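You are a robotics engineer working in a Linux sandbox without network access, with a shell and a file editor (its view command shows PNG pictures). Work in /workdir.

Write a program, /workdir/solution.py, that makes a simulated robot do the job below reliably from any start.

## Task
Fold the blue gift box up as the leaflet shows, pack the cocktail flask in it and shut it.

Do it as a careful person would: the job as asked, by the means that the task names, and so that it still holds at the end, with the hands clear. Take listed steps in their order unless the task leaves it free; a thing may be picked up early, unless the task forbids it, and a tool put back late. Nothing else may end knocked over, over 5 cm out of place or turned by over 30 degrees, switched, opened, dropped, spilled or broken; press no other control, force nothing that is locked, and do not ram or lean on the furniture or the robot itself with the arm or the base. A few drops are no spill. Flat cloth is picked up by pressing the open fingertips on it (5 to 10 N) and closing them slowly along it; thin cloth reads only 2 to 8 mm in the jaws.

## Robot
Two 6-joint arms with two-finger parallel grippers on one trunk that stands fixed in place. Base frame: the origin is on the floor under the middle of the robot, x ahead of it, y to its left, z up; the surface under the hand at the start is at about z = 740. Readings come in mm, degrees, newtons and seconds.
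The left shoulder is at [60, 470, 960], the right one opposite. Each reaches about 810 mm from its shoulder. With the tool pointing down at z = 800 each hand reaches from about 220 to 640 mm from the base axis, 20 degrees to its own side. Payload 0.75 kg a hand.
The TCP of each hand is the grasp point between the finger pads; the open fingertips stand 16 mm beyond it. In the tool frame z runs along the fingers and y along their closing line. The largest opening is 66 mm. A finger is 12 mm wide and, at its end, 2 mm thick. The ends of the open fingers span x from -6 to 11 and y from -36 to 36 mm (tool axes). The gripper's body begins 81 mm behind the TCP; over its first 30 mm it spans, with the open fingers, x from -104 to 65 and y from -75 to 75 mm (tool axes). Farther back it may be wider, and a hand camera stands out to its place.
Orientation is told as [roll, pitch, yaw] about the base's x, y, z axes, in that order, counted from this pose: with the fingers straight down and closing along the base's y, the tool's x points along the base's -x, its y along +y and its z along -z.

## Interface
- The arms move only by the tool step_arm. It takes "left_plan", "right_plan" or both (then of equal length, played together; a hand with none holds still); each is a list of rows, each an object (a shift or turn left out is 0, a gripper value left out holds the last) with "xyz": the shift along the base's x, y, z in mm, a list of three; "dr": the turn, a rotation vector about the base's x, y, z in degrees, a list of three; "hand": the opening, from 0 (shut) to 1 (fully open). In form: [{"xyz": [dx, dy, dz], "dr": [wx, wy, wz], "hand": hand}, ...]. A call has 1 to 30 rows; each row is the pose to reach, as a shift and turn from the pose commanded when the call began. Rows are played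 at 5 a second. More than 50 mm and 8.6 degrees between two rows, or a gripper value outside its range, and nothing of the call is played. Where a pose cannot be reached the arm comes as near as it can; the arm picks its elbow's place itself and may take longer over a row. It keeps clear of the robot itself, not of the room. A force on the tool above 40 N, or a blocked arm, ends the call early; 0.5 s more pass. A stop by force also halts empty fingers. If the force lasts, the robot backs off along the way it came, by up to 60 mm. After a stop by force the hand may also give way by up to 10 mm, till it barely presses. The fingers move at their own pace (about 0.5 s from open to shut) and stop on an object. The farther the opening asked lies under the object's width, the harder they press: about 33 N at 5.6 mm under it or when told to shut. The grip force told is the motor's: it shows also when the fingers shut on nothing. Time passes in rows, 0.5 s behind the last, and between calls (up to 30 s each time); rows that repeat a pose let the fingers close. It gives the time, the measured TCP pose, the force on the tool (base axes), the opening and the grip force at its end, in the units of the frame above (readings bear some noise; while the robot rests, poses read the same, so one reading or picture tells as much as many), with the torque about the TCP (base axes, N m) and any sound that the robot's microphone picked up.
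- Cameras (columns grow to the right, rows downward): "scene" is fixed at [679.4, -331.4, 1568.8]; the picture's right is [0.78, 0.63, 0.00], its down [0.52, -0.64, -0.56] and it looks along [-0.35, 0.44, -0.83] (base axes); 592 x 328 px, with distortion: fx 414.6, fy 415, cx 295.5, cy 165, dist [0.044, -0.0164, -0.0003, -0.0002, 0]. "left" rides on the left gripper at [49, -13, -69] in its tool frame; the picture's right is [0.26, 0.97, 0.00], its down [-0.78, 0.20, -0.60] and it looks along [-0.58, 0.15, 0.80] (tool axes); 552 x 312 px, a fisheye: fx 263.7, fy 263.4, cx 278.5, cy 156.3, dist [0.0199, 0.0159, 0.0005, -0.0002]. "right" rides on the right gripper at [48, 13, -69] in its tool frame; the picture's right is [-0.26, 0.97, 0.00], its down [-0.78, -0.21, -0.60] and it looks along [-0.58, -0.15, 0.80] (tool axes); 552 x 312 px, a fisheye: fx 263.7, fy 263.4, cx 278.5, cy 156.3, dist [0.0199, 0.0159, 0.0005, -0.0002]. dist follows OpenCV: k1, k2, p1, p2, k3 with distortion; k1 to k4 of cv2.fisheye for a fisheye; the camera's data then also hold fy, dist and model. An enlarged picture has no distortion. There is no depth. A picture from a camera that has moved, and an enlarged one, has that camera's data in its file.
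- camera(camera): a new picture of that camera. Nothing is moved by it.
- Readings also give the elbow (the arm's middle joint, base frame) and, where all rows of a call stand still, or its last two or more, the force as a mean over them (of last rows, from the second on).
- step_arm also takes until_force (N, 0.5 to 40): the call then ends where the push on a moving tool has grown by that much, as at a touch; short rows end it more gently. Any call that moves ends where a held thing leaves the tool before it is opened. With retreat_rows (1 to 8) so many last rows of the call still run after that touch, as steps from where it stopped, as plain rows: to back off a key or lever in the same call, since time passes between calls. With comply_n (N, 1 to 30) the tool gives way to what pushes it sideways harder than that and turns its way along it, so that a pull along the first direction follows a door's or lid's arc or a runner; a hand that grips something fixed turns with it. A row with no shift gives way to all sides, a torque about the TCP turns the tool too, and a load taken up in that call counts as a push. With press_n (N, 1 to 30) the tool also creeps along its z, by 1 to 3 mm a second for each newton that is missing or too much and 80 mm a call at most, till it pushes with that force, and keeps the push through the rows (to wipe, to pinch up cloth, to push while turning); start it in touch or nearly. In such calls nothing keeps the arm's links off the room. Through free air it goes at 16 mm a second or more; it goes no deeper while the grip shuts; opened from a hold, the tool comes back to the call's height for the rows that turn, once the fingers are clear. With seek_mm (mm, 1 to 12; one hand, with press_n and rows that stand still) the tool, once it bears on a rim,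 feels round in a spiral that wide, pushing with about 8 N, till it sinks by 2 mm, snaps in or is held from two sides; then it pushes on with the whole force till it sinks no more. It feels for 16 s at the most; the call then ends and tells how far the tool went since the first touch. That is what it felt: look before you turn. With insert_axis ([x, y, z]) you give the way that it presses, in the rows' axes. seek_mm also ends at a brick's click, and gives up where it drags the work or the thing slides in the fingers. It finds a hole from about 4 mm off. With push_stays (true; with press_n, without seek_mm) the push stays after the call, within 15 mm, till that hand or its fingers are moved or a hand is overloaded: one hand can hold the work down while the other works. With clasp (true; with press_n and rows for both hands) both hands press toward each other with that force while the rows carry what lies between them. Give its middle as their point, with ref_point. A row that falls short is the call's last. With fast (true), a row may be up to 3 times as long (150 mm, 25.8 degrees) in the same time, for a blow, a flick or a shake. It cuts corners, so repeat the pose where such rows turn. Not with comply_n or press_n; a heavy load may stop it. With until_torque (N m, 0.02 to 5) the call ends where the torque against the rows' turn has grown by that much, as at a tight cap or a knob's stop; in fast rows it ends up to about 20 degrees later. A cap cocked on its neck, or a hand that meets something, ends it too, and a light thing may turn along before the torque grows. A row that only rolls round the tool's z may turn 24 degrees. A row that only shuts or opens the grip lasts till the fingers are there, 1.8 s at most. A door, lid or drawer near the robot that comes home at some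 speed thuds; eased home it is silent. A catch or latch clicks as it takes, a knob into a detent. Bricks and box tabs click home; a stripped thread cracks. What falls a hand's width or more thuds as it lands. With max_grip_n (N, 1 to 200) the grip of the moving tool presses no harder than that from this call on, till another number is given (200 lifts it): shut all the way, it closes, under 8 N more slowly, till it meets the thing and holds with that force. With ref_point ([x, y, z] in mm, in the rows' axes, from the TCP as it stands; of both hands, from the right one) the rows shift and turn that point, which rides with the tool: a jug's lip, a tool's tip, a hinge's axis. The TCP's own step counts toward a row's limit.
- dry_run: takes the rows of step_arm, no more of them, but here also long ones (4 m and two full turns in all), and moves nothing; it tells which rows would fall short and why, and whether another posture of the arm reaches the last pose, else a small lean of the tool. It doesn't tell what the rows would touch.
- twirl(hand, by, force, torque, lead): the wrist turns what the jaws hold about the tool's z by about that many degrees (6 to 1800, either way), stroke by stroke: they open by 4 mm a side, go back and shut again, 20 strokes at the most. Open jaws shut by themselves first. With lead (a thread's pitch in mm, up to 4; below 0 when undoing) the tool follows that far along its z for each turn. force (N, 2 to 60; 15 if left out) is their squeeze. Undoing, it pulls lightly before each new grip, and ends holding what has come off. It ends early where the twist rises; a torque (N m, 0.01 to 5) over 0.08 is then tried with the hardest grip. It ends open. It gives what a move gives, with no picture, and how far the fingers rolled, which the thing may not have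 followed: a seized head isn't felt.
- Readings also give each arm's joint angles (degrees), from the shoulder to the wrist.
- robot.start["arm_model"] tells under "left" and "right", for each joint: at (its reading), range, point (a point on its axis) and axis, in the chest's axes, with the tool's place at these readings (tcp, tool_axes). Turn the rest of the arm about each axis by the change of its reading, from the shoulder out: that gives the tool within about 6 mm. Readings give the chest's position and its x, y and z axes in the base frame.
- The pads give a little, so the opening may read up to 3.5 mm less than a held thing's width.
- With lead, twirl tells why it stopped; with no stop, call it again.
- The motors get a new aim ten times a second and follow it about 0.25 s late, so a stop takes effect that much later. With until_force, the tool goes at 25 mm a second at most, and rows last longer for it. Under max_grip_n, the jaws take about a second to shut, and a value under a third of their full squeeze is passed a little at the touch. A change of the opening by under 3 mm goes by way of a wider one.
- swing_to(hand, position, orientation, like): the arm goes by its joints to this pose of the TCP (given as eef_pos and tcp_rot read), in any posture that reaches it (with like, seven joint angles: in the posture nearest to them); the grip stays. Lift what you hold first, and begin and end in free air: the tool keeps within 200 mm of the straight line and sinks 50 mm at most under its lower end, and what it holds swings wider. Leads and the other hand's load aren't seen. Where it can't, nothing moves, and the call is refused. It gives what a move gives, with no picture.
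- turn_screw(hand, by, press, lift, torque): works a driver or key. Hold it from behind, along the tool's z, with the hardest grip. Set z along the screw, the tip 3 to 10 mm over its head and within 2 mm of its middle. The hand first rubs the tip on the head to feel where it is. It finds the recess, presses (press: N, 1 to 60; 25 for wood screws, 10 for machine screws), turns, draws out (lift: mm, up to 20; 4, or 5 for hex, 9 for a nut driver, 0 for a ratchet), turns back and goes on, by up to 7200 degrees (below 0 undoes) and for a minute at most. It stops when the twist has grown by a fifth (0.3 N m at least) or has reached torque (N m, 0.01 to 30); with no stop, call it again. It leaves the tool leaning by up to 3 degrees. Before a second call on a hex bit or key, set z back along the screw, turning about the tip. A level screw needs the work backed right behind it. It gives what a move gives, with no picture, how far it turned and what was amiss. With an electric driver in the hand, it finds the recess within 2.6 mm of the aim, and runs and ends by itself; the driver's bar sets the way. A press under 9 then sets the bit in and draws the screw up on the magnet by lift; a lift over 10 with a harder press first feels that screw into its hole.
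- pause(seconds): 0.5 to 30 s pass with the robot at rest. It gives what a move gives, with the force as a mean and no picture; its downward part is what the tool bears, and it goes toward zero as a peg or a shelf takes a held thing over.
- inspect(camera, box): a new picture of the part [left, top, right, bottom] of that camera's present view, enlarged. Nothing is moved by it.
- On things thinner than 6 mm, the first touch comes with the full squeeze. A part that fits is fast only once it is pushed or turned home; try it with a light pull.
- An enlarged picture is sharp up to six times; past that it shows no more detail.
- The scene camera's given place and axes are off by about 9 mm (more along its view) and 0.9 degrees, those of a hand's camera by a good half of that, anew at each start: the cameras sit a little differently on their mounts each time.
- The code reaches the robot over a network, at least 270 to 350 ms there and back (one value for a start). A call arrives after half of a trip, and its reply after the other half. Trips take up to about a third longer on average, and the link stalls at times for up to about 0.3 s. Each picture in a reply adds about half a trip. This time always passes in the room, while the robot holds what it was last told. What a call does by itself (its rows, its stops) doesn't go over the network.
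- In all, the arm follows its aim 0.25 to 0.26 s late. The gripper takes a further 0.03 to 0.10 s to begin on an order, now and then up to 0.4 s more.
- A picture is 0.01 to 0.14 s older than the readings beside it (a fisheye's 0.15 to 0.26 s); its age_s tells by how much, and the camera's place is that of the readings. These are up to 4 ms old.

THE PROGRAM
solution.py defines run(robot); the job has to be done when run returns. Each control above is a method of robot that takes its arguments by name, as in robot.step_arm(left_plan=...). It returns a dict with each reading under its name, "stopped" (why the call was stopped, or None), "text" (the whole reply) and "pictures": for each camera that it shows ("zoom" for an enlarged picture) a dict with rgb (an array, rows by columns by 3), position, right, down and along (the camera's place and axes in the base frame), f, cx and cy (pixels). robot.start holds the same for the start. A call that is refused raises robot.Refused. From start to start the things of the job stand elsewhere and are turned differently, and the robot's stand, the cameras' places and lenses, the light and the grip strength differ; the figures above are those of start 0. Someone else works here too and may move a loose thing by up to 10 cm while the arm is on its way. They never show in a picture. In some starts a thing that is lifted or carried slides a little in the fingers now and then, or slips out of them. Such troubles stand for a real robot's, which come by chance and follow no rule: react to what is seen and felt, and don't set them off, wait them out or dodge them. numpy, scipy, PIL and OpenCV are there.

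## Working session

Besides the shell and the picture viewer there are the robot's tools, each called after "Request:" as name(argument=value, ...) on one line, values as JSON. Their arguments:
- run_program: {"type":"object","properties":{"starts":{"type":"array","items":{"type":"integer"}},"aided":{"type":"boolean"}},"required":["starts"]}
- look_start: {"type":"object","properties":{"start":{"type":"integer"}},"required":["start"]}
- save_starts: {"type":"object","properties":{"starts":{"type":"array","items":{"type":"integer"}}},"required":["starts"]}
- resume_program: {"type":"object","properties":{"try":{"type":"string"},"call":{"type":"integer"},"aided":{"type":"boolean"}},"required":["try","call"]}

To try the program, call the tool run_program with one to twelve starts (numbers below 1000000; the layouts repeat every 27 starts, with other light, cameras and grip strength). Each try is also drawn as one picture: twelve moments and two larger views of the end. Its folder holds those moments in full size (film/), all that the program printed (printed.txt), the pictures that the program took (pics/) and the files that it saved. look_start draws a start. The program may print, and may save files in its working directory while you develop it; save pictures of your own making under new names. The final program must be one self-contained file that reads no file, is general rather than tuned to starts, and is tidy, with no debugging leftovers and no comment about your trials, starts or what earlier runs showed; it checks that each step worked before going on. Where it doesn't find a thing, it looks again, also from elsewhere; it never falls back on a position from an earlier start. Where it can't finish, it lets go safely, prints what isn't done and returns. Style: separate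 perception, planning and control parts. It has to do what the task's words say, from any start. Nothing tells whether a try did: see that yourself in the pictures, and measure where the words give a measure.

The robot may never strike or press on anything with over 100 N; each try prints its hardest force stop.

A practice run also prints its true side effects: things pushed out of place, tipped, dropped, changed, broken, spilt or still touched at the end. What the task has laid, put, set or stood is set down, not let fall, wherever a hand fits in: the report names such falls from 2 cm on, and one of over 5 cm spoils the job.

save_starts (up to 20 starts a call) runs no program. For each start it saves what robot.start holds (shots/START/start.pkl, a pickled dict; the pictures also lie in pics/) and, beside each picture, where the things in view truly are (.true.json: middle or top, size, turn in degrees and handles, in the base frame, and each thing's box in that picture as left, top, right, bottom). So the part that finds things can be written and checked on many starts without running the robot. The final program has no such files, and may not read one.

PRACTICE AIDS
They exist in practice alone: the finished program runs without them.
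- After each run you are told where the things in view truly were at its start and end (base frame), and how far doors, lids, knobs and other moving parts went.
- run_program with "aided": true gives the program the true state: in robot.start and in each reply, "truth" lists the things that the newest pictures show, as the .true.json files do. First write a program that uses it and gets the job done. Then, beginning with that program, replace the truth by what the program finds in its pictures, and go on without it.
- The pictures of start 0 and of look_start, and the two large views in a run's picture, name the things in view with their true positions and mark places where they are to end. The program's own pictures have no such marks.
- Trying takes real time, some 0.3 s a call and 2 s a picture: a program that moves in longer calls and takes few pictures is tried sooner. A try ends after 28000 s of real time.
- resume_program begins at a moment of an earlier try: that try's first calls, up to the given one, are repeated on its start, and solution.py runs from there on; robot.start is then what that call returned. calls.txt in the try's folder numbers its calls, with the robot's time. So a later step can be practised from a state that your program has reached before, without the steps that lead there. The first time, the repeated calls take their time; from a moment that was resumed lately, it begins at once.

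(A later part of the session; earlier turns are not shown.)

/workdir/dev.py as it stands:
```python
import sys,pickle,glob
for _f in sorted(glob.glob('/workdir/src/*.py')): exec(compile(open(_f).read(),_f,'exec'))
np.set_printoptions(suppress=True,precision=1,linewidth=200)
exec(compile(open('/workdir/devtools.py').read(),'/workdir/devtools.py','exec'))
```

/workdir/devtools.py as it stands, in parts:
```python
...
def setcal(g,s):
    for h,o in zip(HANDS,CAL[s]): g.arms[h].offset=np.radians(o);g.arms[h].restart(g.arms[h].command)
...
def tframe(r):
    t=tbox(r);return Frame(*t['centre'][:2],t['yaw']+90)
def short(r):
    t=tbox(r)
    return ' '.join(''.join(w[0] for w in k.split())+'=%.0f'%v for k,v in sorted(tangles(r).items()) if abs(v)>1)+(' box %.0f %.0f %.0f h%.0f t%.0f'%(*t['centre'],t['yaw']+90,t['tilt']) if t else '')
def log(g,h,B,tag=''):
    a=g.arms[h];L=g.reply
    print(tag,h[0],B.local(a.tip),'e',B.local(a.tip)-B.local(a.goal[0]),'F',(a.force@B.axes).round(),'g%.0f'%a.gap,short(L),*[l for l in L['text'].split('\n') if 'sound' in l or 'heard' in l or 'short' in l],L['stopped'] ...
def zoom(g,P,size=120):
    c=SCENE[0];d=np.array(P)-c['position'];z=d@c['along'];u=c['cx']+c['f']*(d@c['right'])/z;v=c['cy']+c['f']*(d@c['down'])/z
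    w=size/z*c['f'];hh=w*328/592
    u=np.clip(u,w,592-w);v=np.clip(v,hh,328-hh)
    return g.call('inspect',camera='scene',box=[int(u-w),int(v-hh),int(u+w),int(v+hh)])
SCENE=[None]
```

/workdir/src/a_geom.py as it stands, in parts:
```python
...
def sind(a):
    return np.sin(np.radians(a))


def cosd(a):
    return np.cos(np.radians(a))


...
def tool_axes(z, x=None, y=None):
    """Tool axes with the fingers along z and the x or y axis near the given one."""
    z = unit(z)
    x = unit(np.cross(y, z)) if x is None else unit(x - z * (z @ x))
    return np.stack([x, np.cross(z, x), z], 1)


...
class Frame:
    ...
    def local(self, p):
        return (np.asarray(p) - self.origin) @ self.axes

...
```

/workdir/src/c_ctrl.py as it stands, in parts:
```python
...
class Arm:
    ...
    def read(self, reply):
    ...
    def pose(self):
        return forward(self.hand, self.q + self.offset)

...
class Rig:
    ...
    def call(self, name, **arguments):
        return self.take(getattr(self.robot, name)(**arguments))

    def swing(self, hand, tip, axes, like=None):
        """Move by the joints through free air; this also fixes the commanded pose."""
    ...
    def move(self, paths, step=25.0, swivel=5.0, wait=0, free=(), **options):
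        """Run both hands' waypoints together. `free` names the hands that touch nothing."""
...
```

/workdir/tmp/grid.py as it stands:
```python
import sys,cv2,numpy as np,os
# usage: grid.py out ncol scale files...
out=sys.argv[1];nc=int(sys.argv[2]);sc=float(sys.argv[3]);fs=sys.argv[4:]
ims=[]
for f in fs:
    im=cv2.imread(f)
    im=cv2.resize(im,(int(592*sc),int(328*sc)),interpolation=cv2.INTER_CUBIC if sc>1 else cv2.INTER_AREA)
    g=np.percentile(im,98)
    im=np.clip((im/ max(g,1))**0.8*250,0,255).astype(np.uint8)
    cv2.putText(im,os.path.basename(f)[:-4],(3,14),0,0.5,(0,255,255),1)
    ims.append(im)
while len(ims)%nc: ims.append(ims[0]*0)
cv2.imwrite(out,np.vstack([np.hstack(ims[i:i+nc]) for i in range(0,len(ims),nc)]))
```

Request:
run_program(starts=[25], aided=true)

```text
start 25: the program ran to its end; ended at 60 s after 28 calls; force stops 0; side effects: w box is still touched; picture: runs/011_start25/film.png
truly, at the start (base frame, mm): blue gift box middle [365.0, 58.0, 741.0], turned -31.0 degrees; cocktail flask middle [637.0, 93.0, 752.0], turned -133.0 degrees; blue gift box inside top [367.0, 61.0, 743.0], turned -31.0 degrees; blue gift box left lid wing middle [363.0, 238.0, 741.0], turned to 0.0 degrees (shut 90.0, open 0.0); blue gift box lid middle [444.0, 188.0, 741.0], turned to -0.0 degrees (shut 90.0, open 0.0); blue gift box tuck flap middle [482.0, 249.0, 741.0], turned to -0.0 degrees (shut 90.0, open 0.0); blue gift box left back ear middle [313.0, 178.0, 741.0], turned to 0.0 degrees (shut 90.0, open 0.0); blue gift box back wall middle [405.0, 124.0, 741.0], turned to -0.0 degrees (shut 90.0, open 0.0); blue gift box right front ear middle [417.0, -62.0, 741.0], turned to -0.0 degrees (shut 90.0, open 0.0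); blue gift box front wall middle [325.0, -8.0, 741.0], turned to 0.0 degrees (shut 90.0, open 0.0); leaflet middle [544.0, 420.0, 873.0], turned -36.0 degrees; blue gift box right lid wing middle [526.0, 139.0, 741.0], turned to 0.0 degrees (shut 90.0, open 0.0); blue gift box left outer wall middle [268.0, 117.0, 741.0], turned to -0.0 degrees (shut 90.0, open 0.0); blue gift box left wall top middle [243.0, 132.0, 741.0], turned to -0.0 degrees (shut 90.0, open 0.0); blue gift box right outer wall middle [463.0, -1.0, 741.0], turned to -0.0 degrees (shut 90.0, open 0.0); blue gift box right back ear middle [496.0, 67.0, 741.0], turned to 0.0 degrees (shut 90.0, open 0.0)
truly, at the end (base frame, mm): blue gift box middle [370.0, 55.0, 741.0], turned -30.0 degrees; cocktail flask middle [637.0, 93.0, 752.0], turned -133.0 degrees; blue gift box inside top [372.0, 58.0, 743.0], turned -30.0 degrees; blue gift box left back ear middle [315.0, 174.0, 742.0], turned to 0.1 degrees (shut 90.0, open 0.0); blue gift box front wall middle [331.0, -11.0, 742.0], turned to 0.5 degrees (shut 90.0, open 0.0); blue gift box left outer wall middle [271.0, 113.0, 742.0], turned to 0.1 degrees (shut 90.0, open 0.0); blue gift box back wall middle [409.0, 122.0, 741.0], turned to 0.0 degrees (shut 90.0, open 0.0); blue gift box left wall top middle [246.0, 127.0, 742.0], turned to -0.0 degrees (shut 90.0, open 0.0); blue gift box right front ear middle [424.0, -64.0, 742.0], turned to -0.0 degrees (shut 90.0, open 0.0); blue gift box right outer wall middle [468.0, -2.0, 742.0], turned to 0.1 degrees (shut 90.0, open 0.0); blue gift box left inner wall middle [222.0, 141.0, 742.0], turned to -0.0 degrees (shut 90.0, open 0.0); blue gift box left lid wing middle [365.0, 236.0, 742.0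], turned to 0.0 degrees (shut 90.0, open 0.0); blue gift box left front ear middle [239.0, 44.0, 742.0], turned to 0.0 degrees (shut 90.0, open 0.0); blue gift box lid middle [447.0, 187.0, 742.0], turned to -0.0 degrees (shut 90.0, open 0.0); blue gift box right wall top middle [493.0, -17.0, 742.0], turned to -0.0 degrees (shut 90.0, open 0.0); blue gift box right inner wall middle [517.0, -31.0, 742.0], turned to -0.0 degrees (shut 90.0, open 0.0)
truly, parts that move: blue gift box left lid wing turns from 90 (shut) to 0 (open) degrees: 0 at the start, 0 to 0 on the way, 0 at the end; blue gift box lid turns from 90 (shut) to 0 (open) degrees: -0 at the start, -0 to -0 on the way, -0 at the end; blue gift box tuck flap turns from 90 (shut) to 0 (open) degrees: -0 at the start, -0 to -0 on the way, -0 at the end; blue gift box left back ear turns from 90 (shut) to 0 (open) degrees: 0 at the start, 0 to 0.1 on the way, 0.1 at the end; blue gift box back wall turns from 90 (shut) to 0 (open) degrees: -0 at the start, -0 to 0.1 on the way, 0 at the end; blue gift box right front ear turns from 90 (shut) to 0 (open) degrees: -0 at the start, -0 to -0 on the way, -0 at the end; blue gift box front wall turns from 90 (shut) to 0 (open) degrees: 0 at the start, 0 to 0.5 on the way, 0.5 at the end; blue gift box right lid wing turns from 90 (shut) to 0 (open) degrees: 0 at the start, 0 to 0 on the way, 0 at the end
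 [-2.3  0.4  0.9] F [-10.   0.  12.] g66  box 366 57 741 h59 t0 
 finger [-108.7  -39.7    0.7]  r [-76.8 -39.7   9.3] e [-2.7  0.3 -0.2] F [-10.   1.   6.] g66  box 366 56 741 h59 t0 
 finger [-104.   -40.     1.2]  r [-72.1 -40.    9.7] e [-2.   0.   0.3] F [-10.   1.   6.] g66  box 366 56 741 h59 t0 
 finger [-100.6  -39.8    1. ]  r [-68.7 -39.8   9.6] e [-1.6  0.2  0.1] F [-13.   1.   5.] g66  box 366 56 741 h59 t0 
 finger [-99.9 -40.    0.6]  r [-68.1 -40.    9.1] e [-3.9 -0.  -0.3] F [-16.   0.  10.] g66  box 367 56 741 h59 t0 
3 finger [-99.2 -41.2   0.6]  r [-67.3 -41.2   9.1] e [-3.7 -1.2 -2.9] F [-15.  -1.   4.] g66  box 368 56 741 h59 t0 
6 finger [-99.1 -41.5   1. ]  r [-67.2 -41.5   9.6] e [-3.8 -1.5 -5.1] F [-2. -0. -6.] g66  box 368 56 741 h59 t0 
10 finger [-96.4 -40.2   7.4]  r [-64.5 -40.2  16. ] e [-1.5 -0.2 -2.2] F [ 2.  0. -5.] g66  box 368 57 741 h60 t0 
15 finger [-93.9 -39.9  12.6]  r [-62.  -39.9  21.1] e [ 0.1  0.1 -1.3] F [ 2. -0. -6.] g66  box 368 57 741 h60 t0 
20 finger [-93.4 -40.2  15.9]  r [-61.6 -40.2  24.5] e [-0.6 -0.2 -2.1] F [ 2. -0. -6.] g66  box 369 56 741 h60 t0 
30 finger [-87.3 -40.2  22.1]  r [-55.5 -40.2  30.6] e [ 0.5 -0.2  0.2] F [-9. -0.  2.] g66  box 369 56 741 h60 t0 
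45 finger [-80.7 -39.6  31.4]  r [-48.8 -39.6  40. ] e [0.5 0.4 0.8] F [-9.  0.  2.] g66  box 369 56 741 h60 t0 
60 finger [-71.6 -39.8  38. ]  r [-39.7 -39.8  46.5] e [0.9 0.2 0.7] F [-10.   1.   2.] g66  box 369 56 741 h60 t0 
 finger [-54.6 -40.6  36.8]  r [-22.8 -40.6  45.4] e [ 0.4 -0.6  1.9] F [-11.   0.   1.] g66  box 369 56 741 h60 t0 
 finger [-85.3 -39.8  33.6]  r [-53.4 -39.8  42.1] e [-0.3  0.2 -1.3] F [12. -0. -4.] g66  box 369 56 741 h60 t0 
 finger [-41.8 -40.1  35.1]  r [ -9.9 -40.1  43.7] e [ 0.2 -0.1  0.2] F [-12.   0.   2.] g66  box 369 56 741 h60 t0 
 finger [-85.4 -39.1  33. ]  r [-53.5 -39.1  41.6] e [-0.4  0.9 -1.9] F [12. -1. -5.] g66  box 369 56 741 h60 t0 
 finger [-29.6 -39.9  36.9]  r [  2.2 -39.9  45.4] e [0.4 0.1 2. ] F [-13.   0.   2.] g66  box 369 56 741 h60 t0 
 finger [-84.9 -38.9  34. ]  r [-53.  -38.9  42.6] e [ 0.1  1.1 -0.9] F [11.  0. -5.] g66  box 369 55 741 h60 t0 
 finger [-19.3 -39.7  37.4]  r [ 12.6 -39.7  45.9] e [0.7 0.3 2.5] F [-13.   1.   1.] g66  box 370 55 741 h60 t0 
 finger [-85.1 -39.2  33.7]  r [-53.2 -39.2  42.2] e [-0.1  0.8 -1.2] F [14.  0. -5.] g66  box 370 55 741 h60 t0 
 finger [-85.8 -39.6  35.3]  r [-53.9 -39.6  43.8] e [-0.8  0.4  0.4] F [ 8. -0. -3.] g66  box 370 55 741 h60 t0
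```

```bash
cd /workdir && head -3 runs/011_start25/printed.txt | cut -c1-200; python3 tmp/grid.py tmp/g.png 2 1.3 runs/011_start25/pics/*_zoom.png
```

```text
 l [34.  56.5  2.8] e [-1.   1.5  0.8] F [ 3. 13. 23.] g0  box 366 57 741 h59 t0 
 finger [-114.3  -39.6    0.9]  r [-82.4 -39.6   9.4] e [-2.3  0.4  0.9] F [-10.   0.  12.] g66  box 366 57 741 h59 t0 
 finger [-108.7  -39.7    0.7]  r [-76.8 -39.7   9.3] e [-2.7  0.3 -0.2] F [-10.   1.   6.] g66  box 366 56 741 h59 t0 
```

View /workdir/tmp/g.png

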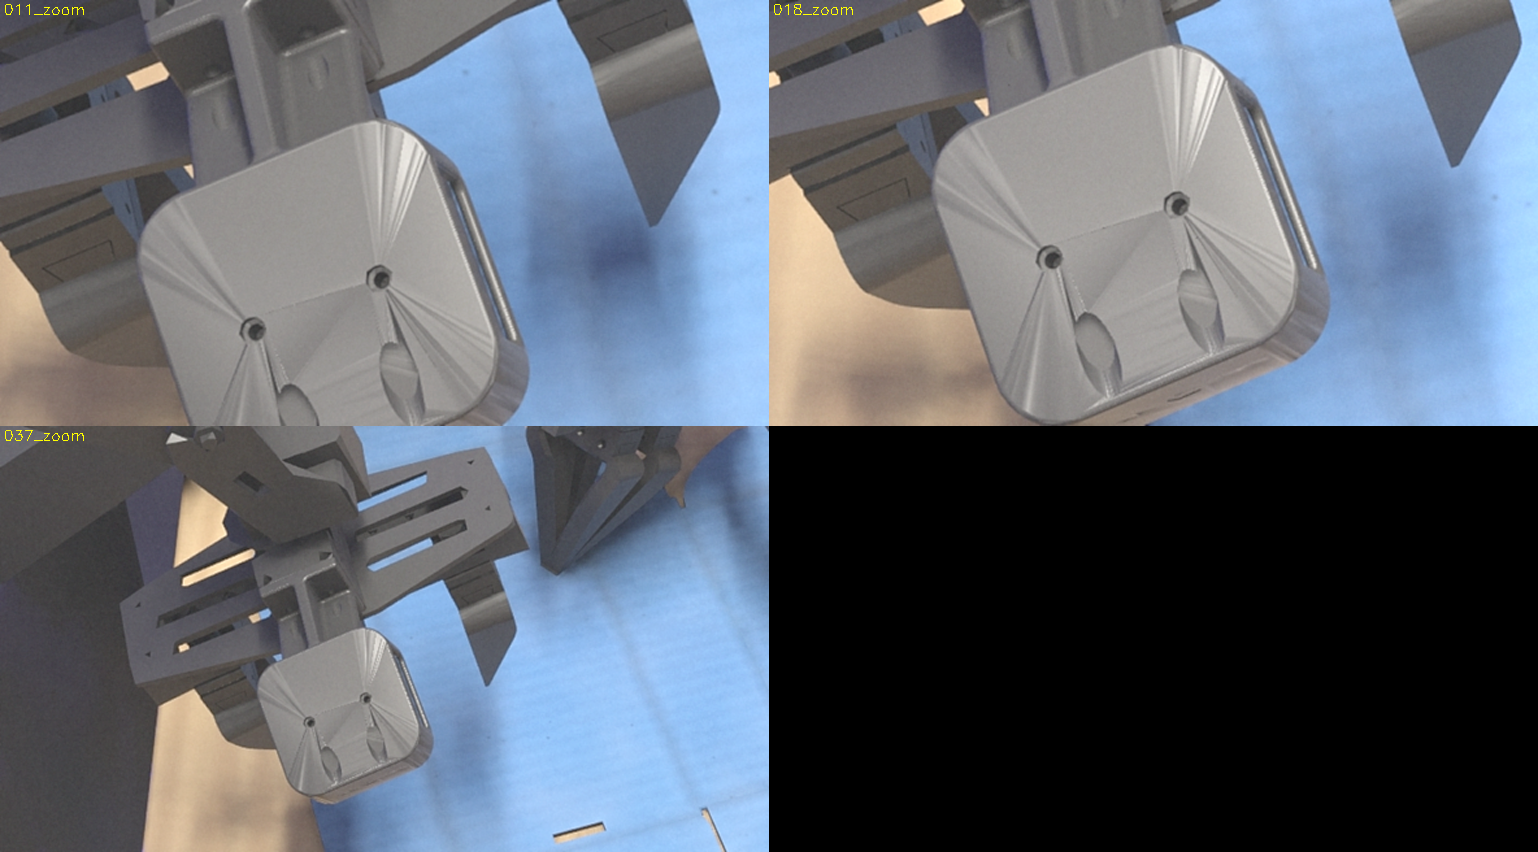

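```bash
cd /workdir && cat > solution.py <<'EOF'
exec(open('/workdir/dev.py').read())
def run(robot):
    g=Rig(robot);setcal(g,25);B=tframe(robot.start);SCENE[0]=robot.start['pictures']['scene'];L,R='left','right'
    def W(a,gap,x=-39,z=3,**k):
        RR=tool_axes(B.dir(sind(a),0,-cosd(a)),x=B.dir(0,-1,0))
        o=RR[:,1]*np.sign(RR[:,1]@B.dir(1,0,0))*gap/2
        return Way(B(x,-40,z)-o,RR,**k)
    def lg(t=''):
        A=g.arms[R];RR=A.pose[1];o=RR[:,1]*np.sign(RR[:,1]@B.dir(1,0,0))*A.gap/2
        print(t,B.local(A.tip-o),B.local(A.tip+o),'F',(A.force@B.axes).round(),'g%.1f'%A.gap,g.reply['right_finger_force'],short(g.reply))
    w=W(3,66,z=90);g.swing(R,w.tip,w.axes)
    g.move({R:W(3,66,z=15)},free=HANDS);lg()
    g.move({R:W(3,66,push=[0,0,-10])},step=3);lg()
    g.call('camera',camera='right')
    w=W(3,61,push=[0,0,-10]);w.gap=0
    g.move({R:w},step=3,wait=8,max_grip_n=5);lg()
    g.call('camera',camera='right')
    for a in(0,-3,-6,-10,-15,-20,-30):
        g.move({R:W(a,g.arms[R].gap,push=[0,0,-10])},swivel=1.5);lg(a)
        if a in(-6,-20):g.call('camera',camera='right')
    zoom(g,B(-50,0,20),170)
EOF
```

```text
(no output)
```

Request:
run_program(starts=[25], aided=true)

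```text
start 25: the program crashed; ended at 16 s after 11 calls; force stops 0; side effects: w box is still touched; w box front is still touched; picture: runs/012_start25/film.png
truly, at the start (base frame, mm): blue gift box middle [365.0, 58.0, 741.0], turned -31.0 degrees; cocktail flask middle [637.0, 93.0, 752.0], turned -133.0 degrees; blue gift box inside top [367.0, 61.0, 743.0], turned -31.0 degrees; blue gift box left lid wing middle [363.0, 238.0, 741.0], turned to 0.0 degrees (shut 90.0, open 0.0); blue gift box lid middle [444.0, 188.0, 741.0], turned to -0.0 degrees (shut 90.0, open 0.0); blue gift box tuck flap middle [482.0, 249.0, 741.0], turned to -0.0 degrees (shut 90.0, open 0.0); blue gift box left back ear middle [313.0, 178.0, 741.0], turned to 0.0 degrees (shut 90.0, open 0.0); blue gift box back wall middle [405.0, 124.0, 741.0], turned to -0.0 degrees (shut 90.0, open 0.0); blue gift box right front ear middle [417.0, -62.0, 741.0], turned to -0.0 degrees (shut 90.0, open 0.0); blue gift box front wall middle [325.0, -8.0, 741.0], turned to 0.0 degrees (shut 90.0, open 0.0); leaflet middle [544.0, 420.0, 873.0], turned -36.0 degrees; blue gift box right lid wing middle [526.0, 139.0, 741.0], turned to 0.0 degrees (shut 90.0, open 0.0); blue gift box left outer wall middle [268.0, 117.0, 741.0], turned to -0.0 degrees (shut 90.0, open 0.0); blue gift box left wall top middle [243.0, 132.0, 741.0], turned to -0.0 degrees (shut 90.0, open 0.0); blue gift box right outer wall middle [463.0, -1.0, 741.0], turned to -0.0 degrees (shut 90.0, open 0.0); blue gift box right back ear middle [496.0, 67.0, 741.0], turned to 0.0 degrees (shut 90.0, open 0.0)
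truly, at the end (base frame, mm): blue gift box middle [366.0, 60.0, 741.0], turned -31.0 degrees; cocktail flask middle [637.0, 93.0, 752.0], turned -133.0 degrees; blue gift box inside top [369.0, 63.0, 743.0], turned -31.0 degrees; blue gift box front wall middle [327.0, -5.0, 748.0], turned to 14.3 degrees (shut 90.0, open 0.0); blue gift box right front ear middle [419.0, -60.0, 747.0], turned to 0.0 degrees (shut 90.0, open 0.0); blue gift box right outer wall middle [464.0, 0.0, 742.0], turned to 0.0 degrees (shut 90.0, open 0.0); blue gift box right wall top middle [488.0, -15.0, 742.0], turned to -0.0 degrees (shut 90.0, open 0.0); blue gift box right inner wall middle [512.0, -29.0, 742.0], turned to -0.0 degrees (shut 90.0, open 0.0); blue gift box left front ear middle [236.0, 52.0, 747.0], turned to -0.0 degrees (shut 90.0, open 0.0); blue gift box back wall middle [407.0, 125.0, 742.0], turned to -0.0 degrees (shut 90.0, open 0.0); blue gift box right back ear middle [497.0, 68.0, 741.0], turned to 0.0 degrees (shut 90.0, open 0.0); blue gift box left outer wall middle [269.0, 119.0, 742.0], turned to 0.0 degrees (shut 90.0, open 0.0); blue gift box left wall top middle [245.0, 134.0, 742.0], turned to -0.0 degrees (shut 90.0, open 0.0); blue gift box left back ear middle [314.0, 180.0, 742.0], turned to -0.0 degrees (shut 90.0, open 0.0); blue gift box left inner wall middle [221.0, 149.0, 742.0], turned to -0.0 degrees (shut 90.0, open 0.0); blue gift box lid middle [446.0, 190.0, 742.0], turned to 0.0 degrees (shut 90.0, open 0.0)
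truly, parts that move: blue gift box left lid wing turns from 90 (shut) to 0 (open) degrees: 0 at the start, 0 to 0 on the way, 0 at the end; blue gift box lid turns from 90 (shut) to 0 (open) degrees: -0 at the start, -0 to -0 on the way, 0 at the end; blue gift box tuck flap turns from 90 (shut) to 0 (open) degrees: -0 at the start, -0 to -0 on the way, -0 at the end; blue gift box left back ear turns from 90 (shut) to 0 (open) degrees: 0 at the start, 0 to 0 on the way, -0 at the end; blue gift box back wall turns from 90 (shut) to 0 (open) degrees: -0 at the start, -0 to -0 on the way, -0 at the end; blue gift box right front ear turns from 90 (shut) to 0 (open) degrees: -0 at the start, -0 to -0 on the way, 0 at the end; blue gift box front wall turns from 90 (shut) to 0 (open) degrees: 0 at the start, 0 to 14.3 on the way, 14.3 at the end; blue gift box right lid wing turns from 90 (shut) to 0 (open) degrees: 0 at the start, 0 to 0 on the way, 0 at the end
 [-104.4  -38.3   11.7] [-38.5 -38.2  15.4] F [2. 0. 2.] g66.0 0.1  box 365 58 741 h59 t0
 [-107.7  -41.1    0.6] [-41.8 -41.    3.2] F [-12.   1.  18.] g66.0 0.1  box 365 58 742 h59 t0
 [-100.2  -40.8    0.4] [-42.1 -41.    2.9] F [-5. -1. 19.] g58.2 5.3  box 365 58 741 h59 t0
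0 [-98.5 -40.7   3.4] [-41.6 -40.8   2.9] F [-14.  -1.  16.] g56.9 6.6 fw=3 box 366 58 741 h59 t0
-3 [-97.7 -41.    6.7] [-41.  -41.2   3.4] F [-14.   1.  16.] g56.8 5.7 fw=7 box 366 59 741 h59 t0
-6 [-97.3 -40.9   9.2] [-41.1 -41.    3.1] F [-14.   1.  15.] g56.6 5.6 fw=10 box 366 59 741 h59 t0
-10 [-95.3 -40.9  13.2] [-39.8 -41.1   3.3] F [-15.   1.  15.] g56.4 5.3 fw=14 box 366 60 741 h59 t0
Traceback (most recent call last):
  File "solution.py", line 19, in run
    g.move({R:W(a,g.arms[R].gap,push=[0,0,-10])},swivel=1.5);lg(a)
    ~~~~~~^^^^^^^^^^^^^^^^^^^^^^^^^^^^^^^^^^^^^^^^^^^^^^^^^^
  File "/workdir/src/c_ctrl.py", line 156, in move
    commands = arm.commands(part)
  File "/workdir/src/c_ctrl.py", line 75, in commands
    q = self.joints_for(tip, axes, last)
  File "/workdir/src/c_ctrl.py", line 68, in joints_for
    raise Trouble("the %s arm cannot reach %s" % (self.hand, np.round(tip)))
<run_path>.Trouble: the right arm cannot reach [365. -19. 750.]
```

```bash
cd /workdir && ls runs/012_start25/pics; python3 tmp/grid.py tmp/g.png 2 1.3 runs/012_start25/pics/0{0[1-9],1?}_right.png
```

```text
000_left.json
000_left.png
000_right.json
000_right.png
000_scene.json
000_scene.png
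005_right.json
005_right.png
007_right.json
007_right.png
012_right.json
012_right.png
```

View /workdir/tmp/g.png

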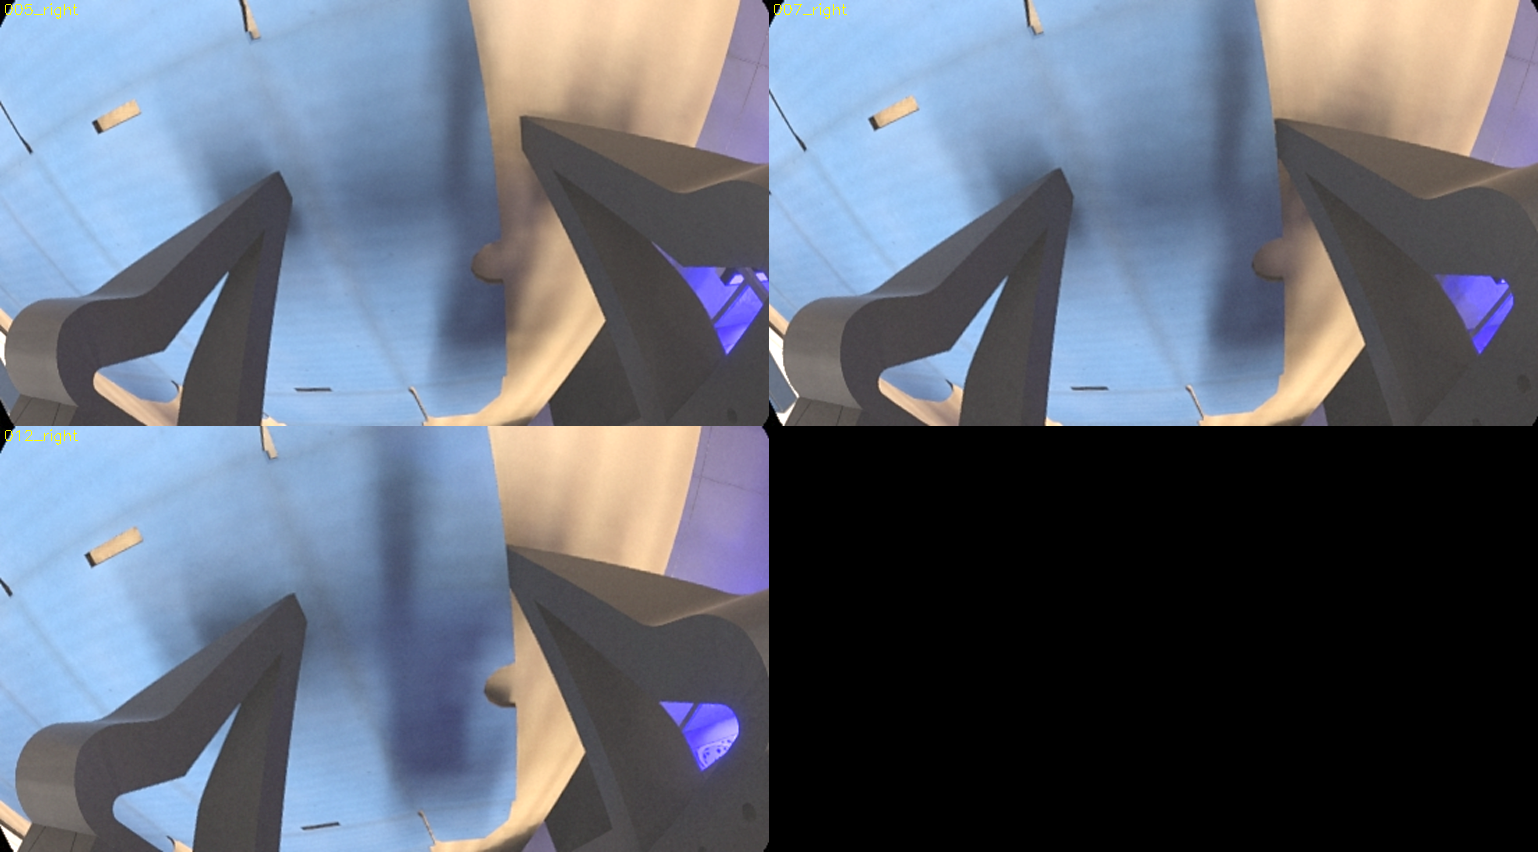

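```bash
cd /workdir && cat > solution.py <<'EOF'
exec(open('/workdir/dev.py').read())
def run(robot):
    g=Rig(robot);setcal(g,25);B=tframe(robot.start);SCENE[0]=robot.start['pictures']['scene'];L,R='left','right'
    H=L;Y=40
    def W(a,gp,x=-39,z=3,**k):
        RR=tool_axes(B.dir(sind(a),0,-cosd(a)),x=B.dir(0,1,0))
        o=RR[:,1]*np.sign(RR[:,1]@B.dir(1,0,0))*gp/2
        return Way(B(x,Y,z)-o,RR,**k)
    def lg(t=''):
        A=g.arms[H];RR=A.pose[1];o=RR[:,1]*np.sign(RR[:,1]@B.dir(1,0,0))*A.gap/2
        print(t,B.local(A.tip-o),B.local(A.tip+o),'F',(A.force@B.axes).round(),'g%.1f'%A.gap,g.reply[H+'_finger_force'],short(g.reply))
    g.swing(R,vec(300,-200,950),TOOL_DOWN)
    w=W(3,66,z=90);g.swing(H,w.tip,w.axes)
    g.move({H:W(3,66,z=15)},free=HANDS)
    P=[0,0,-8]
    g.move({H:W(3,66,push=P)},step=3)
    g.move({H:W(3,61,push=P,gap=0)},step=3,wait=8,max_grip_n=5);lg()
    for a in(-10,-20,-30,-40):
        g.move({H:W(a,g.arms[H].gap,push=P)},swivel=2.5);lg(a)
    g.move({H:W(a,66,push=P,gap=66)},wait=3);lg('open')
    g.call('pause',seconds=5);lg('5s')
    g.call('pause',seconds=25);lg('30s')
    g.move({H:W(a,66,z=80)});g.move({H:W(0,66,x=-60,z=80)})
    RL=tool_axes(B.dir(-.5,-.3,-1),x=vec(-1,0,0));a=35
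    g.swing(L,B(35,55,90),RL)
    RR=tool_axes(B.dir(sind(a),0,-cosd(a)),x=B.dir(0,1,0))
    g.swing(R,B(-112,-40,90),RR)
    g.move({L:Way(B(35,55,15),gap=0),R:Way(B(-115,-40,15),gap=0)},free=HANDS)
    g.move({L:Way(B(35,55,3),push=[0,0,-6]),R:Way(B(-115,-40,3))},step=3);log(g,L,B);log(g,R,B)
    g.move({R:Way(B(-85,-40,4))},step=5);log(g,R,B)
    for x,z in((-72,22),(-62,30),(-54,34),(-42,34),(-32,28),(-25,20)):
        g.move({R:Way(B(x,-40,z))},step=5);log(g,R,B)
        g.move({R:Way(B(-85,-40,15))},step=10);log(g,R,B)
    g.call('pause',seconds=10);log(g,R,B)
    g.call('pause',seconds=30);log(g,R,B)
    zoom(g,B(-50,0,20),170)
EOF
```

```text
(no output)
```

Request:
run_program(starts=[25], aided=true)

```text
start 25: the program ran to its end; ended at 136 s after 34 calls; force stops 0; side effects: w box is still touched; picture: runs/013_start25/film.png
truly, at the start (base frame, mm): blue gift box middle [365.0, 58.0, 741.0], turned -31.0 degrees; cocktail flask middle [637.0, 93.0, 752.0], turned -133.0 degrees; blue gift box inside top [367.0, 61.0, 743.0], turned -31.0 degrees; blue gift box left lid wing middle [363.0, 238.0, 741.0], turned to 0.0 degrees (shut 90.0, open 0.0); blue gift box lid middle [444.0, 188.0, 741.0], turned to -0.0 degrees (shut 90.0, open 0.0); blue gift box tuck flap middle [482.0, 249.0, 741.0], turned to -0.0 degrees (shut 90.0, open 0.0); blue gift box left back ear middle [313.0, 178.0, 741.0], turned to 0.0 degrees (shut 90.0, open 0.0); blue gift box back wall middle [405.0, 124.0, 741.0], turned to -0.0 degrees (shut 90.0, open 0.0); blue gift box right front ear middle [417.0, -62.0, 741.0], turned to -0.0 degrees (shut 90.0, open 0.0); blue gift box front wall middle [325.0, -8.0, 741.0], turned to 0.0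 degrees (shut 90.0, open 0.0); leaflet middle [544.0, 420.0, 873.0], turned -36.0 degrees; blue gift box right lid wing middle [526.0, 139.0, 741.0], turned to 0.0 degrees (shut 90.0, open 0.0); blue gift box left outer wall middle [268.0, 117.0, 741.0], turned to -0.0 degrees (shut 90.0, open 0.0); blue gift box left wall top middle [243.0, 132.0, 741.0], turned to -0.0 degrees (shut 90.0, open 0.0); blue gift box right outer wall middle [463.0, -1.0, 741.0], turned to -0.0 degrees (shut 90.0, open 0.0); blue gift box right back ear middle [496.0, 67.0, 741.0], turned to 0.0 degrees (shut 90.0, open 0.0)
truly, at the end (base frame, mm): blue gift box middle [375.0, 62.0, 741.0], turned -32.0 degrees; cocktail flask middle [637.0, 93.0, 752.0], turned -133.0 degrees; blue gift box inside top [377.0, 65.0, 743.0], turned -32.0 degrees; blue gift box front wall middle [334.0, -3.0, 742.0], turned to 0.0 degrees (shut 90.0, open 0.0); blue gift box left outer wall middle [278.0, 123.0, 742.0], turned to 0.6 degrees (shut 90.0, open 0.0); blue gift box left back ear middle [324.0, 183.0, 742.0], turned to 0.0 degrees (shut 90.0, open 0.0); blue gift box back wall middle [416.0, 127.0, 741.0], turned to 0.0 degrees (shut 90.0, open 0.0); blue gift box right front ear middle [425.0, -59.0, 742.0], turned to 0.3 degrees (shut 90.0, open 0.0); blue gift box left wall top middle [254.0, 138.0, 742.0], turned to -0.0 degrees (shut 90.0, open 0.0); blue gift box left inner wall middle [230.0, 153.0, 742.0], turned to -0.0 degrees (shut 90.0, open 0.0); blue gift box left front ear middle [244.0, 55.0, 742.0], turned to 0.0 degrees (shut 90.0, open 0.0); blue gift box left lid wing middle [376.0, 242.0, 742.0], turned to 0.0 degrees (shut 90.0, open 0.0); blue gift box right outer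 wall middle [471.0, 1.0, 742.0], turned to 0.1 degrees (shut 90.0, open 0.0); blue gift box lid middle [456.0, 191.0, 742.0], turned to -0.0 degrees (shut 90.0, open 0.0); blue gift box right wall top middle [496.0, -14.0, 742.0], turned to -0.1 degrees (shut 90.0, open 0.0); blue gift box right inner wall middle [519.0, -29.0, 742.0], turned to -0.0 degrees (shut 90.0, open 0.0)
truly, parts that move: blue gift box left lid wing turns from 90 (shut) to 0 (open) degrees: 0 at the start, 0 to 0 on the way, 0 at the end; blue gift box lid turns from 90 (shut) to 0 (open) degrees: -0 at the start, -0 to -0 on the way, -0 at the end; blue gift box tuck flap turns from 90 (shut) to 0 (open) degrees: -0 at the start, -0 to -0 on the way, -0 at the end; blue gift box left back ear turns from 90 (shut) to 0 (open) degrees: 0 at the start, 0 to 0 on the way, 0 at the end; blue gift box back wall turns from 90 (shut) to 0 (open) degrees: -0 at the start, -0.1 to -0 on the way, 0 at the end; blue gift box right front ear turns from 90 (shut) to 0 (open) degrees: -0 at the start, -0 to 0.3 on the way, 0.3 at the end; blue gift box front wall turns from 90 (shut) to 0 (open) degrees: 0 at the start, 0 to 1 on the way, 0 at the end; blue gift box right lid wing turns from 90 (shut) to 0 (open) degrees: 0 at the start, 0 to 0.1 on the way, 0.1 at the end
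 [-102.1   40.2    0.9] [-47.2  40.2   3.2] F [-4. -4.  7.] g55.0 6.2  box 365 57 741 h59 t0
-10 [-85.8  42.2  10.1] [-46.7  41.9   3.6] F [-5. -5.  5.] g39.6 0.2  box 365 59 741 h58 t0
-20 [-58.7  42.1   6.5] [-51.7  42.    4.1] F [-4. -7. -0.] g7.4 0.0  box 363 56 742 h58 t0
-30 [-51.5  45.4   2.7] [-51.5  45.4   2.7] F [-4. -2. 11.] g0.0 0.1  box 364 57 742 h58 t0
-40 [-50.7  45.6   2.2] [-50.7  45.6   2.2] F [-6. -4. 11.] g0.0 0.1  box 364 58 742 h58 t0
open [-93.1  45.   44.7] [-43.4  43.9   3.5] F [-2.  1.  3.] g64.6 0.0  box 369 63 742 h57 t0
5s [-93.2  45.1  44.8] [-43.   43.8   3.5] F [-2.  1.  2.] g65.0 0.2  box 370 63 742 h57 t0
30s [-93.1  44.3  44.6] [-42.4  42.8   3.4] F [-0.  1.  4.] g65.3 0.1  box 370 64 742 h57 t0
 l [34.3 55.1  3.3] e [-0.7  0.1  0.3] F [ 3.  7. 12.] g0  box 372 63 741 h57 t0 
 r [-114.1  -40.9    3.8] e [ 0.9 -0.9  0.8] F [-4.  1.  4.] g0  box 372 63 741 h57 t0 
 r [-85.4 -41.7   4.3] e [-0.4 -1.7  0.3] F [-5. -1.  4.] g0  box 374 63 741 h58 t0 
 r [-70.7 -40.7  22.1] e [ 1.3 -0.7  0.1] F [ 2.  0. -4.] g0  box 374 63 741 h58 t0 
 r [-83.1 -41.5  15.1] e [ 1.9 -1.5  0.1] F [ 7. -2. -6.] g0  box 374 63 741 h58 t0 
 r [-60.6 -41.2  31.7] e [ 1.4 -1.2  1.7] F [-7.  1.  4.] g0  box 374 63 741 h58 t0 
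 r [-84.  -40.7  15.7] e [ 1.  -0.7  0.7] F [ 7. -0. -7.] g0  box 374 63 741 h58 t0 
 r [-52.7 -40.5  35.7] e [ 1.3 -0.5  1.7] F [-8.  1.  3.] g0  box 374 63 741 h58 t0 
 r [-83.7 -41.6  14.9] e [ 1.3 -1.6 -0.1] F [ 7. -1. -8.] g0  box 374 63 741 h58 t0 
 r [-40.8 -40.5  35.9] e [ 1.2 -0.5  1.9] F [-8. -0.  2.] g0  box 374 63 741 h58 t0 
 r [-83.4 -40.2  15.1] e [ 1.6 -0.2  0.1] F [ 8. -0. -7.] g0  box 374 63 741 h58 t0 
 r [-30.1 -40.   29.9] e [ 1.9 -0.   1.9] F [-8.  1.  3.] g0  box 374 63 741 h58 t0 
 r [-84.1 -41.3  15.4] e [ 0.9 -1.3  0.4] F [ 6. -0. -7.] g0  box 374 63 741 h58 t0 
 r [-24.3 -40.4  21.5] e [ 0.7 -0.4  1.5] F [-7. -0.  3.] g0  box 374 62 741 h58 t0 
 r [-84.8 -41.3  15.5] e [ 0.2 -1.3  0.5] F [ 8. -1. -8.] g0  box 374 62 741 h58 t0 
 r [-84.8 -41.8  17.3] e [ 0.2 -1.8  2.3] F [ 5. -1. -4.] g0  box 375 62 741 h58 t0 
 r [-84.3 -43.   20.7] e [ 0.7 -3.   5.7] F [ 2. -0. -2.] g0  box 375 62 741 h58 t0
```

```bash
cd /workdir && head -9 runs/013_start25/printed.txt | cut -c1-200
```

```text
 [-102.1   40.2    0.9] [-47.2  40.2   3.2] F [-4. -4.  7.] g55.0 6.2  box 365 57 741 h59 t0
-10 [-85.8  42.2  10.1] [-46.7  41.9   3.6] F [-5. -5.  5.] g39.6 0.2  box 365 59 741 h58 t0
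-20 [-58.7  42.1   6.5] [-51.7  42.    4.1] F [-4. -7. -0.] g7.4 0.0  box 363 56 742 h58 t0
-30 [-51.5  45.4   2.7] [-51.5  45.4   2.7] F [-4. -2. 11.] g0.0 0.1  box 364 57 742 h58 t0
-40 [-50.7  45.6   2.2] [-50.7  45.6   2.2] F [-6. -4. 11.] g0.0 0.1  box 364 58 742 h58 t0
open [-93.1  45.   44.7] [-43.4  43.9   3.5] F [-2.  1.  3.] g64.6 0.0  box 369 63 742 h57 t0
5s [-93.2  45.1  44.8] [-43.   43.8   3.5] F [-2.  1.  2.] g65.0 0.2  box 370 63 742 h57 t0
30s [-93.1  44.3  44.6] [-42.4  42.8   3.4] F [-0.  1.  4.] g65.3 0.1  box 370 64 742 h57 t0
 l [34.3 55.1  3.3] e [-0.7  0.1  0.3] F [ 3.  7. 12.] g0  box 372 63 741 h57 t0 
```

```bash
cd /workdir && sed -i 's/P=\[0,0,-8\]/P=[0,0,-18]/; s/push=\[0,0,-6\]/push=[0,0,-10]/; s/;g.call(.pause.,seconds=25);lg(.30s.)//' solution.py && sed -i "/seconds=25/d" solution.py && cat >> devtools.py <<'EOF'
EOF
```

```text
(no output)
```

Request:
run_program(starts=[25], aided=true)

```text
start 25: the program ran to its end; ended at 110 s after 33 calls; force stops 0; side effects: w box is still touched; picture: runs/014_start25/film.png
truly, at the start (base frame, mm): blue gift box middle [365.0, 58.0, 741.0], turned -31.0 degrees; cocktail flask middle [637.0, 93.0, 752.0], turned -133.0 degrees; blue gift box inside top [367.0, 61.0, 743.0], turned -31.0 degrees; blue gift box left lid wing middle [363.0, 238.0, 741.0], turned to 0.0 degrees (shut 90.0, open 0.0); blue gift box lid middle [444.0, 188.0, 741.0], turned to -0.0 degrees (shut 90.0, open 0.0); blue gift box tuck flap middle [482.0, 249.0, 741.0], turned to -0.0 degrees (shut 90.0, open 0.0); blue gift box left back ear middle [313.0, 178.0, 741.0], turned to 0.0 degrees (shut 90.0, open 0.0); blue gift box back wall middle [405.0, 124.0, 741.0], turned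 to -0.0 degrees (shut 90.0, open 0.0); blue gift box right front ear middle [417.0, -62.0, 741.0], turned to -0.0 degrees (shut 90.0, open 0.0); blue gift box front wall middle [325.0, -8.0, 741.0], turned to 0.0 degrees (shut 90.0, open 0.0); leaflet middle [544.0, 420.0, 873.0], turned -36.0 degrees; blue gift box right lid wing middle [526.0, 139.0, 741.0], turned to 0.0 degrees (shut 90.0, open 0.0); blue gift box left outer wall middle [268.0, 117.0, 741.0], turned to -0.0 degrees (shut 90.0, open 0.0); blue gift box left wall top middle [243.0, 132.0, 741.0], turned to -0.0 degrees (shut 90.0, open 0.0); blue gift box right outer wall middle [463.0, -1.0, 741.0], turned to -0.0 degrees (shut 90.0, open 0.0); blue gift box right back ear middle [496.0, 67.0, 741.0], turned to 0.0 degrees (shut 90.0, open 0.0)
truly, at the end (base frame, mm): blue gift box middle [369.0, 58.0, 741.0], turned -33.0 degrees; cocktail flask middle [637.0, 93.0, 752.0], turned -133.0 degrees; blue gift box inside top [371.0, 61.0, 743.0], turned -33.0 degrees; blue gift box front wall middle [327.0, -7.0, 742.0], turned to 0.2 degrees (shut 90.0, open 0.0); blue gift box left back ear middle [320.0, 180.0, 742.0], turned to 0.2 degrees (shut 90.0, open 0.0); blue gift box left outer wall middle [273.0, 120.0, 742.0], turned to 0.3 degrees (shut 90.0, open 0.0); blue gift box back wall middle [411.0, 122.0, 741.0], turned to 0.0 degrees (shut 90.0, open 0.0); blue gift box right front ear middle [417.0, -64.0, 742.0], turned to 0.1 degrees (shut 90.0, open 0.0); blue gift box left wall top middle [249.0, 136.0, 742.0], turned to -0.0 degrees (shut 90.0, open 0.0); blue gift box left inner wall middle [226.0, 151.0, 742.0], turned to -0.0 degrees (shut 90.0, open 0.0); blue gift box left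 front ear middle [238.0, 53.0, 742.0], turned to 0.2 degrees (shut 90.0, open 0.0); blue gift box left lid wing middle [373.0, 238.0, 742.0], turned to 0.1 degrees (shut 90.0, open 0.0); blue gift box right outer wall middle [464.0, -5.0, 742.0], turned to 0.2 degrees (shut 90.0, open 0.0); blue gift box lid middle [452.0, 185.0, 742.0], turned to -0.0 degrees (shut 90.0, open 0.0); blue gift box right wall top middle [489.0, -20.0, 742.0], turned to -0.0 degrees (shut 90.0, open 0.0); blue gift box right inner wall middle [512.0, -36.0, 742.0], turned to -0.0 degrees (shut 90.0, open 0.0)
truly, parts that move: blue gift box left lid wing turns from 90 (shut) to 0 (open) degrees: 0 at the start, 0 to 0.1 on the way, 0.1 at the end; blue gift box lid turns from 90 (shut) to 0 (open) degrees: -0 at the start, -0 to -0 on the way, -0 at the end; blue gift box tuck flap turns from 90 (shut) to 0 (open) degrees: -0 at the start, -0 to -0 on the way, -0 at the end; blue gift box left back ear turns from 90 (shut) to 0 (open) degrees: 0 at the start, 0 to 0.2 on the way, 0.2 at the end; blue gift box back wall turns from 90 (shut) to 0 (open) degrees: -0 at the start, -0 to -0 on the way, 0 at the end; blue gift box right front ear turns from 90 (shut) to 0 (open) degrees: -0 at the start, -0 to 0.2 on the way, 0.1 at the end; blue gift box front wall turns from 90 (shut) to 0 (open) degrees: 0 at the start, 0 to 12 on the way, 0.2 at the end; blue gift box right lid wing turns from 90 (shut) to 0 (open) degrees: 0 at the start, 0 to 0 on the way, 0 at the end
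 [-102.7   42.     0.6] [-50.1  42.4   3. ] F [-10. -10.  12.] g52.6 3.5  box 364 57 741 h59 t0
-10 [-97.4  45.8  11.6] [-46.6  44.6   3.4] F [-8. -8. 13.] g51.5 5.2 fw=12 box 365 60 741 h58 t0
-20 [-76.9  45.7  13.9] [-45.9  44.9   3.4] F [-4. -3. 11.] g32.8 0.0  box 365 61 741 h57 t0
-30 [-48.3  45.4   3.6] [-48.3  45.4   3.6] F [-1. -2. 18.] g0.0 0.1  box 364 59 742 h57 t0
-40 [-47.3  45.7   2.8] [-47.3  45.7   2.8] F [-5. -1. 24.] g0.0 0.2  box 364 59 741 h57 t0
open [-95.6  48.1  43. ] [-45.9  45.4   3.7] F [-5.  4. 13.] g63.4 0.0  box 365 60 741 h57 t0
5s [-95.5  48.2  43. ] [-45.7  45.4   3.7] F [-3.  2. 14.] g63.5 0.1  box 365 60 741 h57 t0
 l [35.3 55.6  3.1] e [0.3 0.6 0.1] F [ 3. 10. 20.] g0  box 367 60 741 h57 t0 
 r [-113.7  -41.3    3.9] e [ 1.3 -1.3  0.9] F [-5.  0.  6.] g0  box 367 60 741 h57 t0 
 r [-85.5 -40.8   3.8] e [-0.5 -0.8 -0.2] F [-6.  0.  4.] g0  box 367 60 741 h57 t0 
 r [-70.9 -41.1  21.7] e [ 1.1 -1.1 -0.3] F [ 2.  0. -5.] g0  box 367 60 741 h57 t0 
 r [-84.9 -41.3  14.8] e [ 0.1 -1.3 -0.2] F [ 7.  0. -8.] g0  box 367 60 741 h57 t0 
 r [-61.1 -41.8  31.3] e [ 0.9 -1.8  1.3] F [-7.  1.  3.] g0  box 367 60 741 h57 t0 
 r [-84.6 -40.8  15.2] e [ 0.4 -0.8  0.2] F [ 7. -1. -7.] g0  box 367 60 741 h57 t0 
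 r [-53.6 -41.4  34.6] e [ 0.4 -1.4  0.6] F [-7.  1.  3.] g0  box 368 59 741 h57 t0 
 r [-84.4 -40.8  14.9] e [ 0.6 -0.8 -0.1] F [ 7. -2. -8.] g0  box 368 59 741 h57 t0 
 r [-41.1 -41.5  35.2] e [ 0.9 -1.5  1.2] F [-8.  1.  3.] g0  box 368 59 741 h57 t0 
 r [-84.3 -40.4  14.7] e [ 0.7 -0.4 -0.3] F [ 8. -1. -8.] g0  box 368 59 741 h57 t0 
 r [-31.1 -41.7  30.1] e [ 0.9 -1.7  2.1] F [-8.  1.  3.] g0  box 368 59 741 h57 t0 
 r [-84.7 -40.5  15.1] e [ 0.3 -0.5  0.1] F [ 8. -1. -8.] g0  box 368 59 741 h57 t0 
 r [-24.3 -42.2  21.1] e [ 0.7 -2.2  1.1] F [-9.  0.  4.] g0  box 368 59 741 h57 t0 
 r [-85.3 -40.7  15.2] e [-0.3 -0.7  0.2] F [ 7.  0. -7.] g0  box 368 59 741 h57 t0 
 r [-85.4 -41.3  16.9] e [-0.4 -1.3  1.9] F [ 5. -1. -5.] g0  box 368 58 741 h57 t0 
 r [-84.5 -42.5  20.5] e [ 0.5 -2.5  5.5] F [ 2. -1. -2.] g0  box 369 58 741 h57 t0
```

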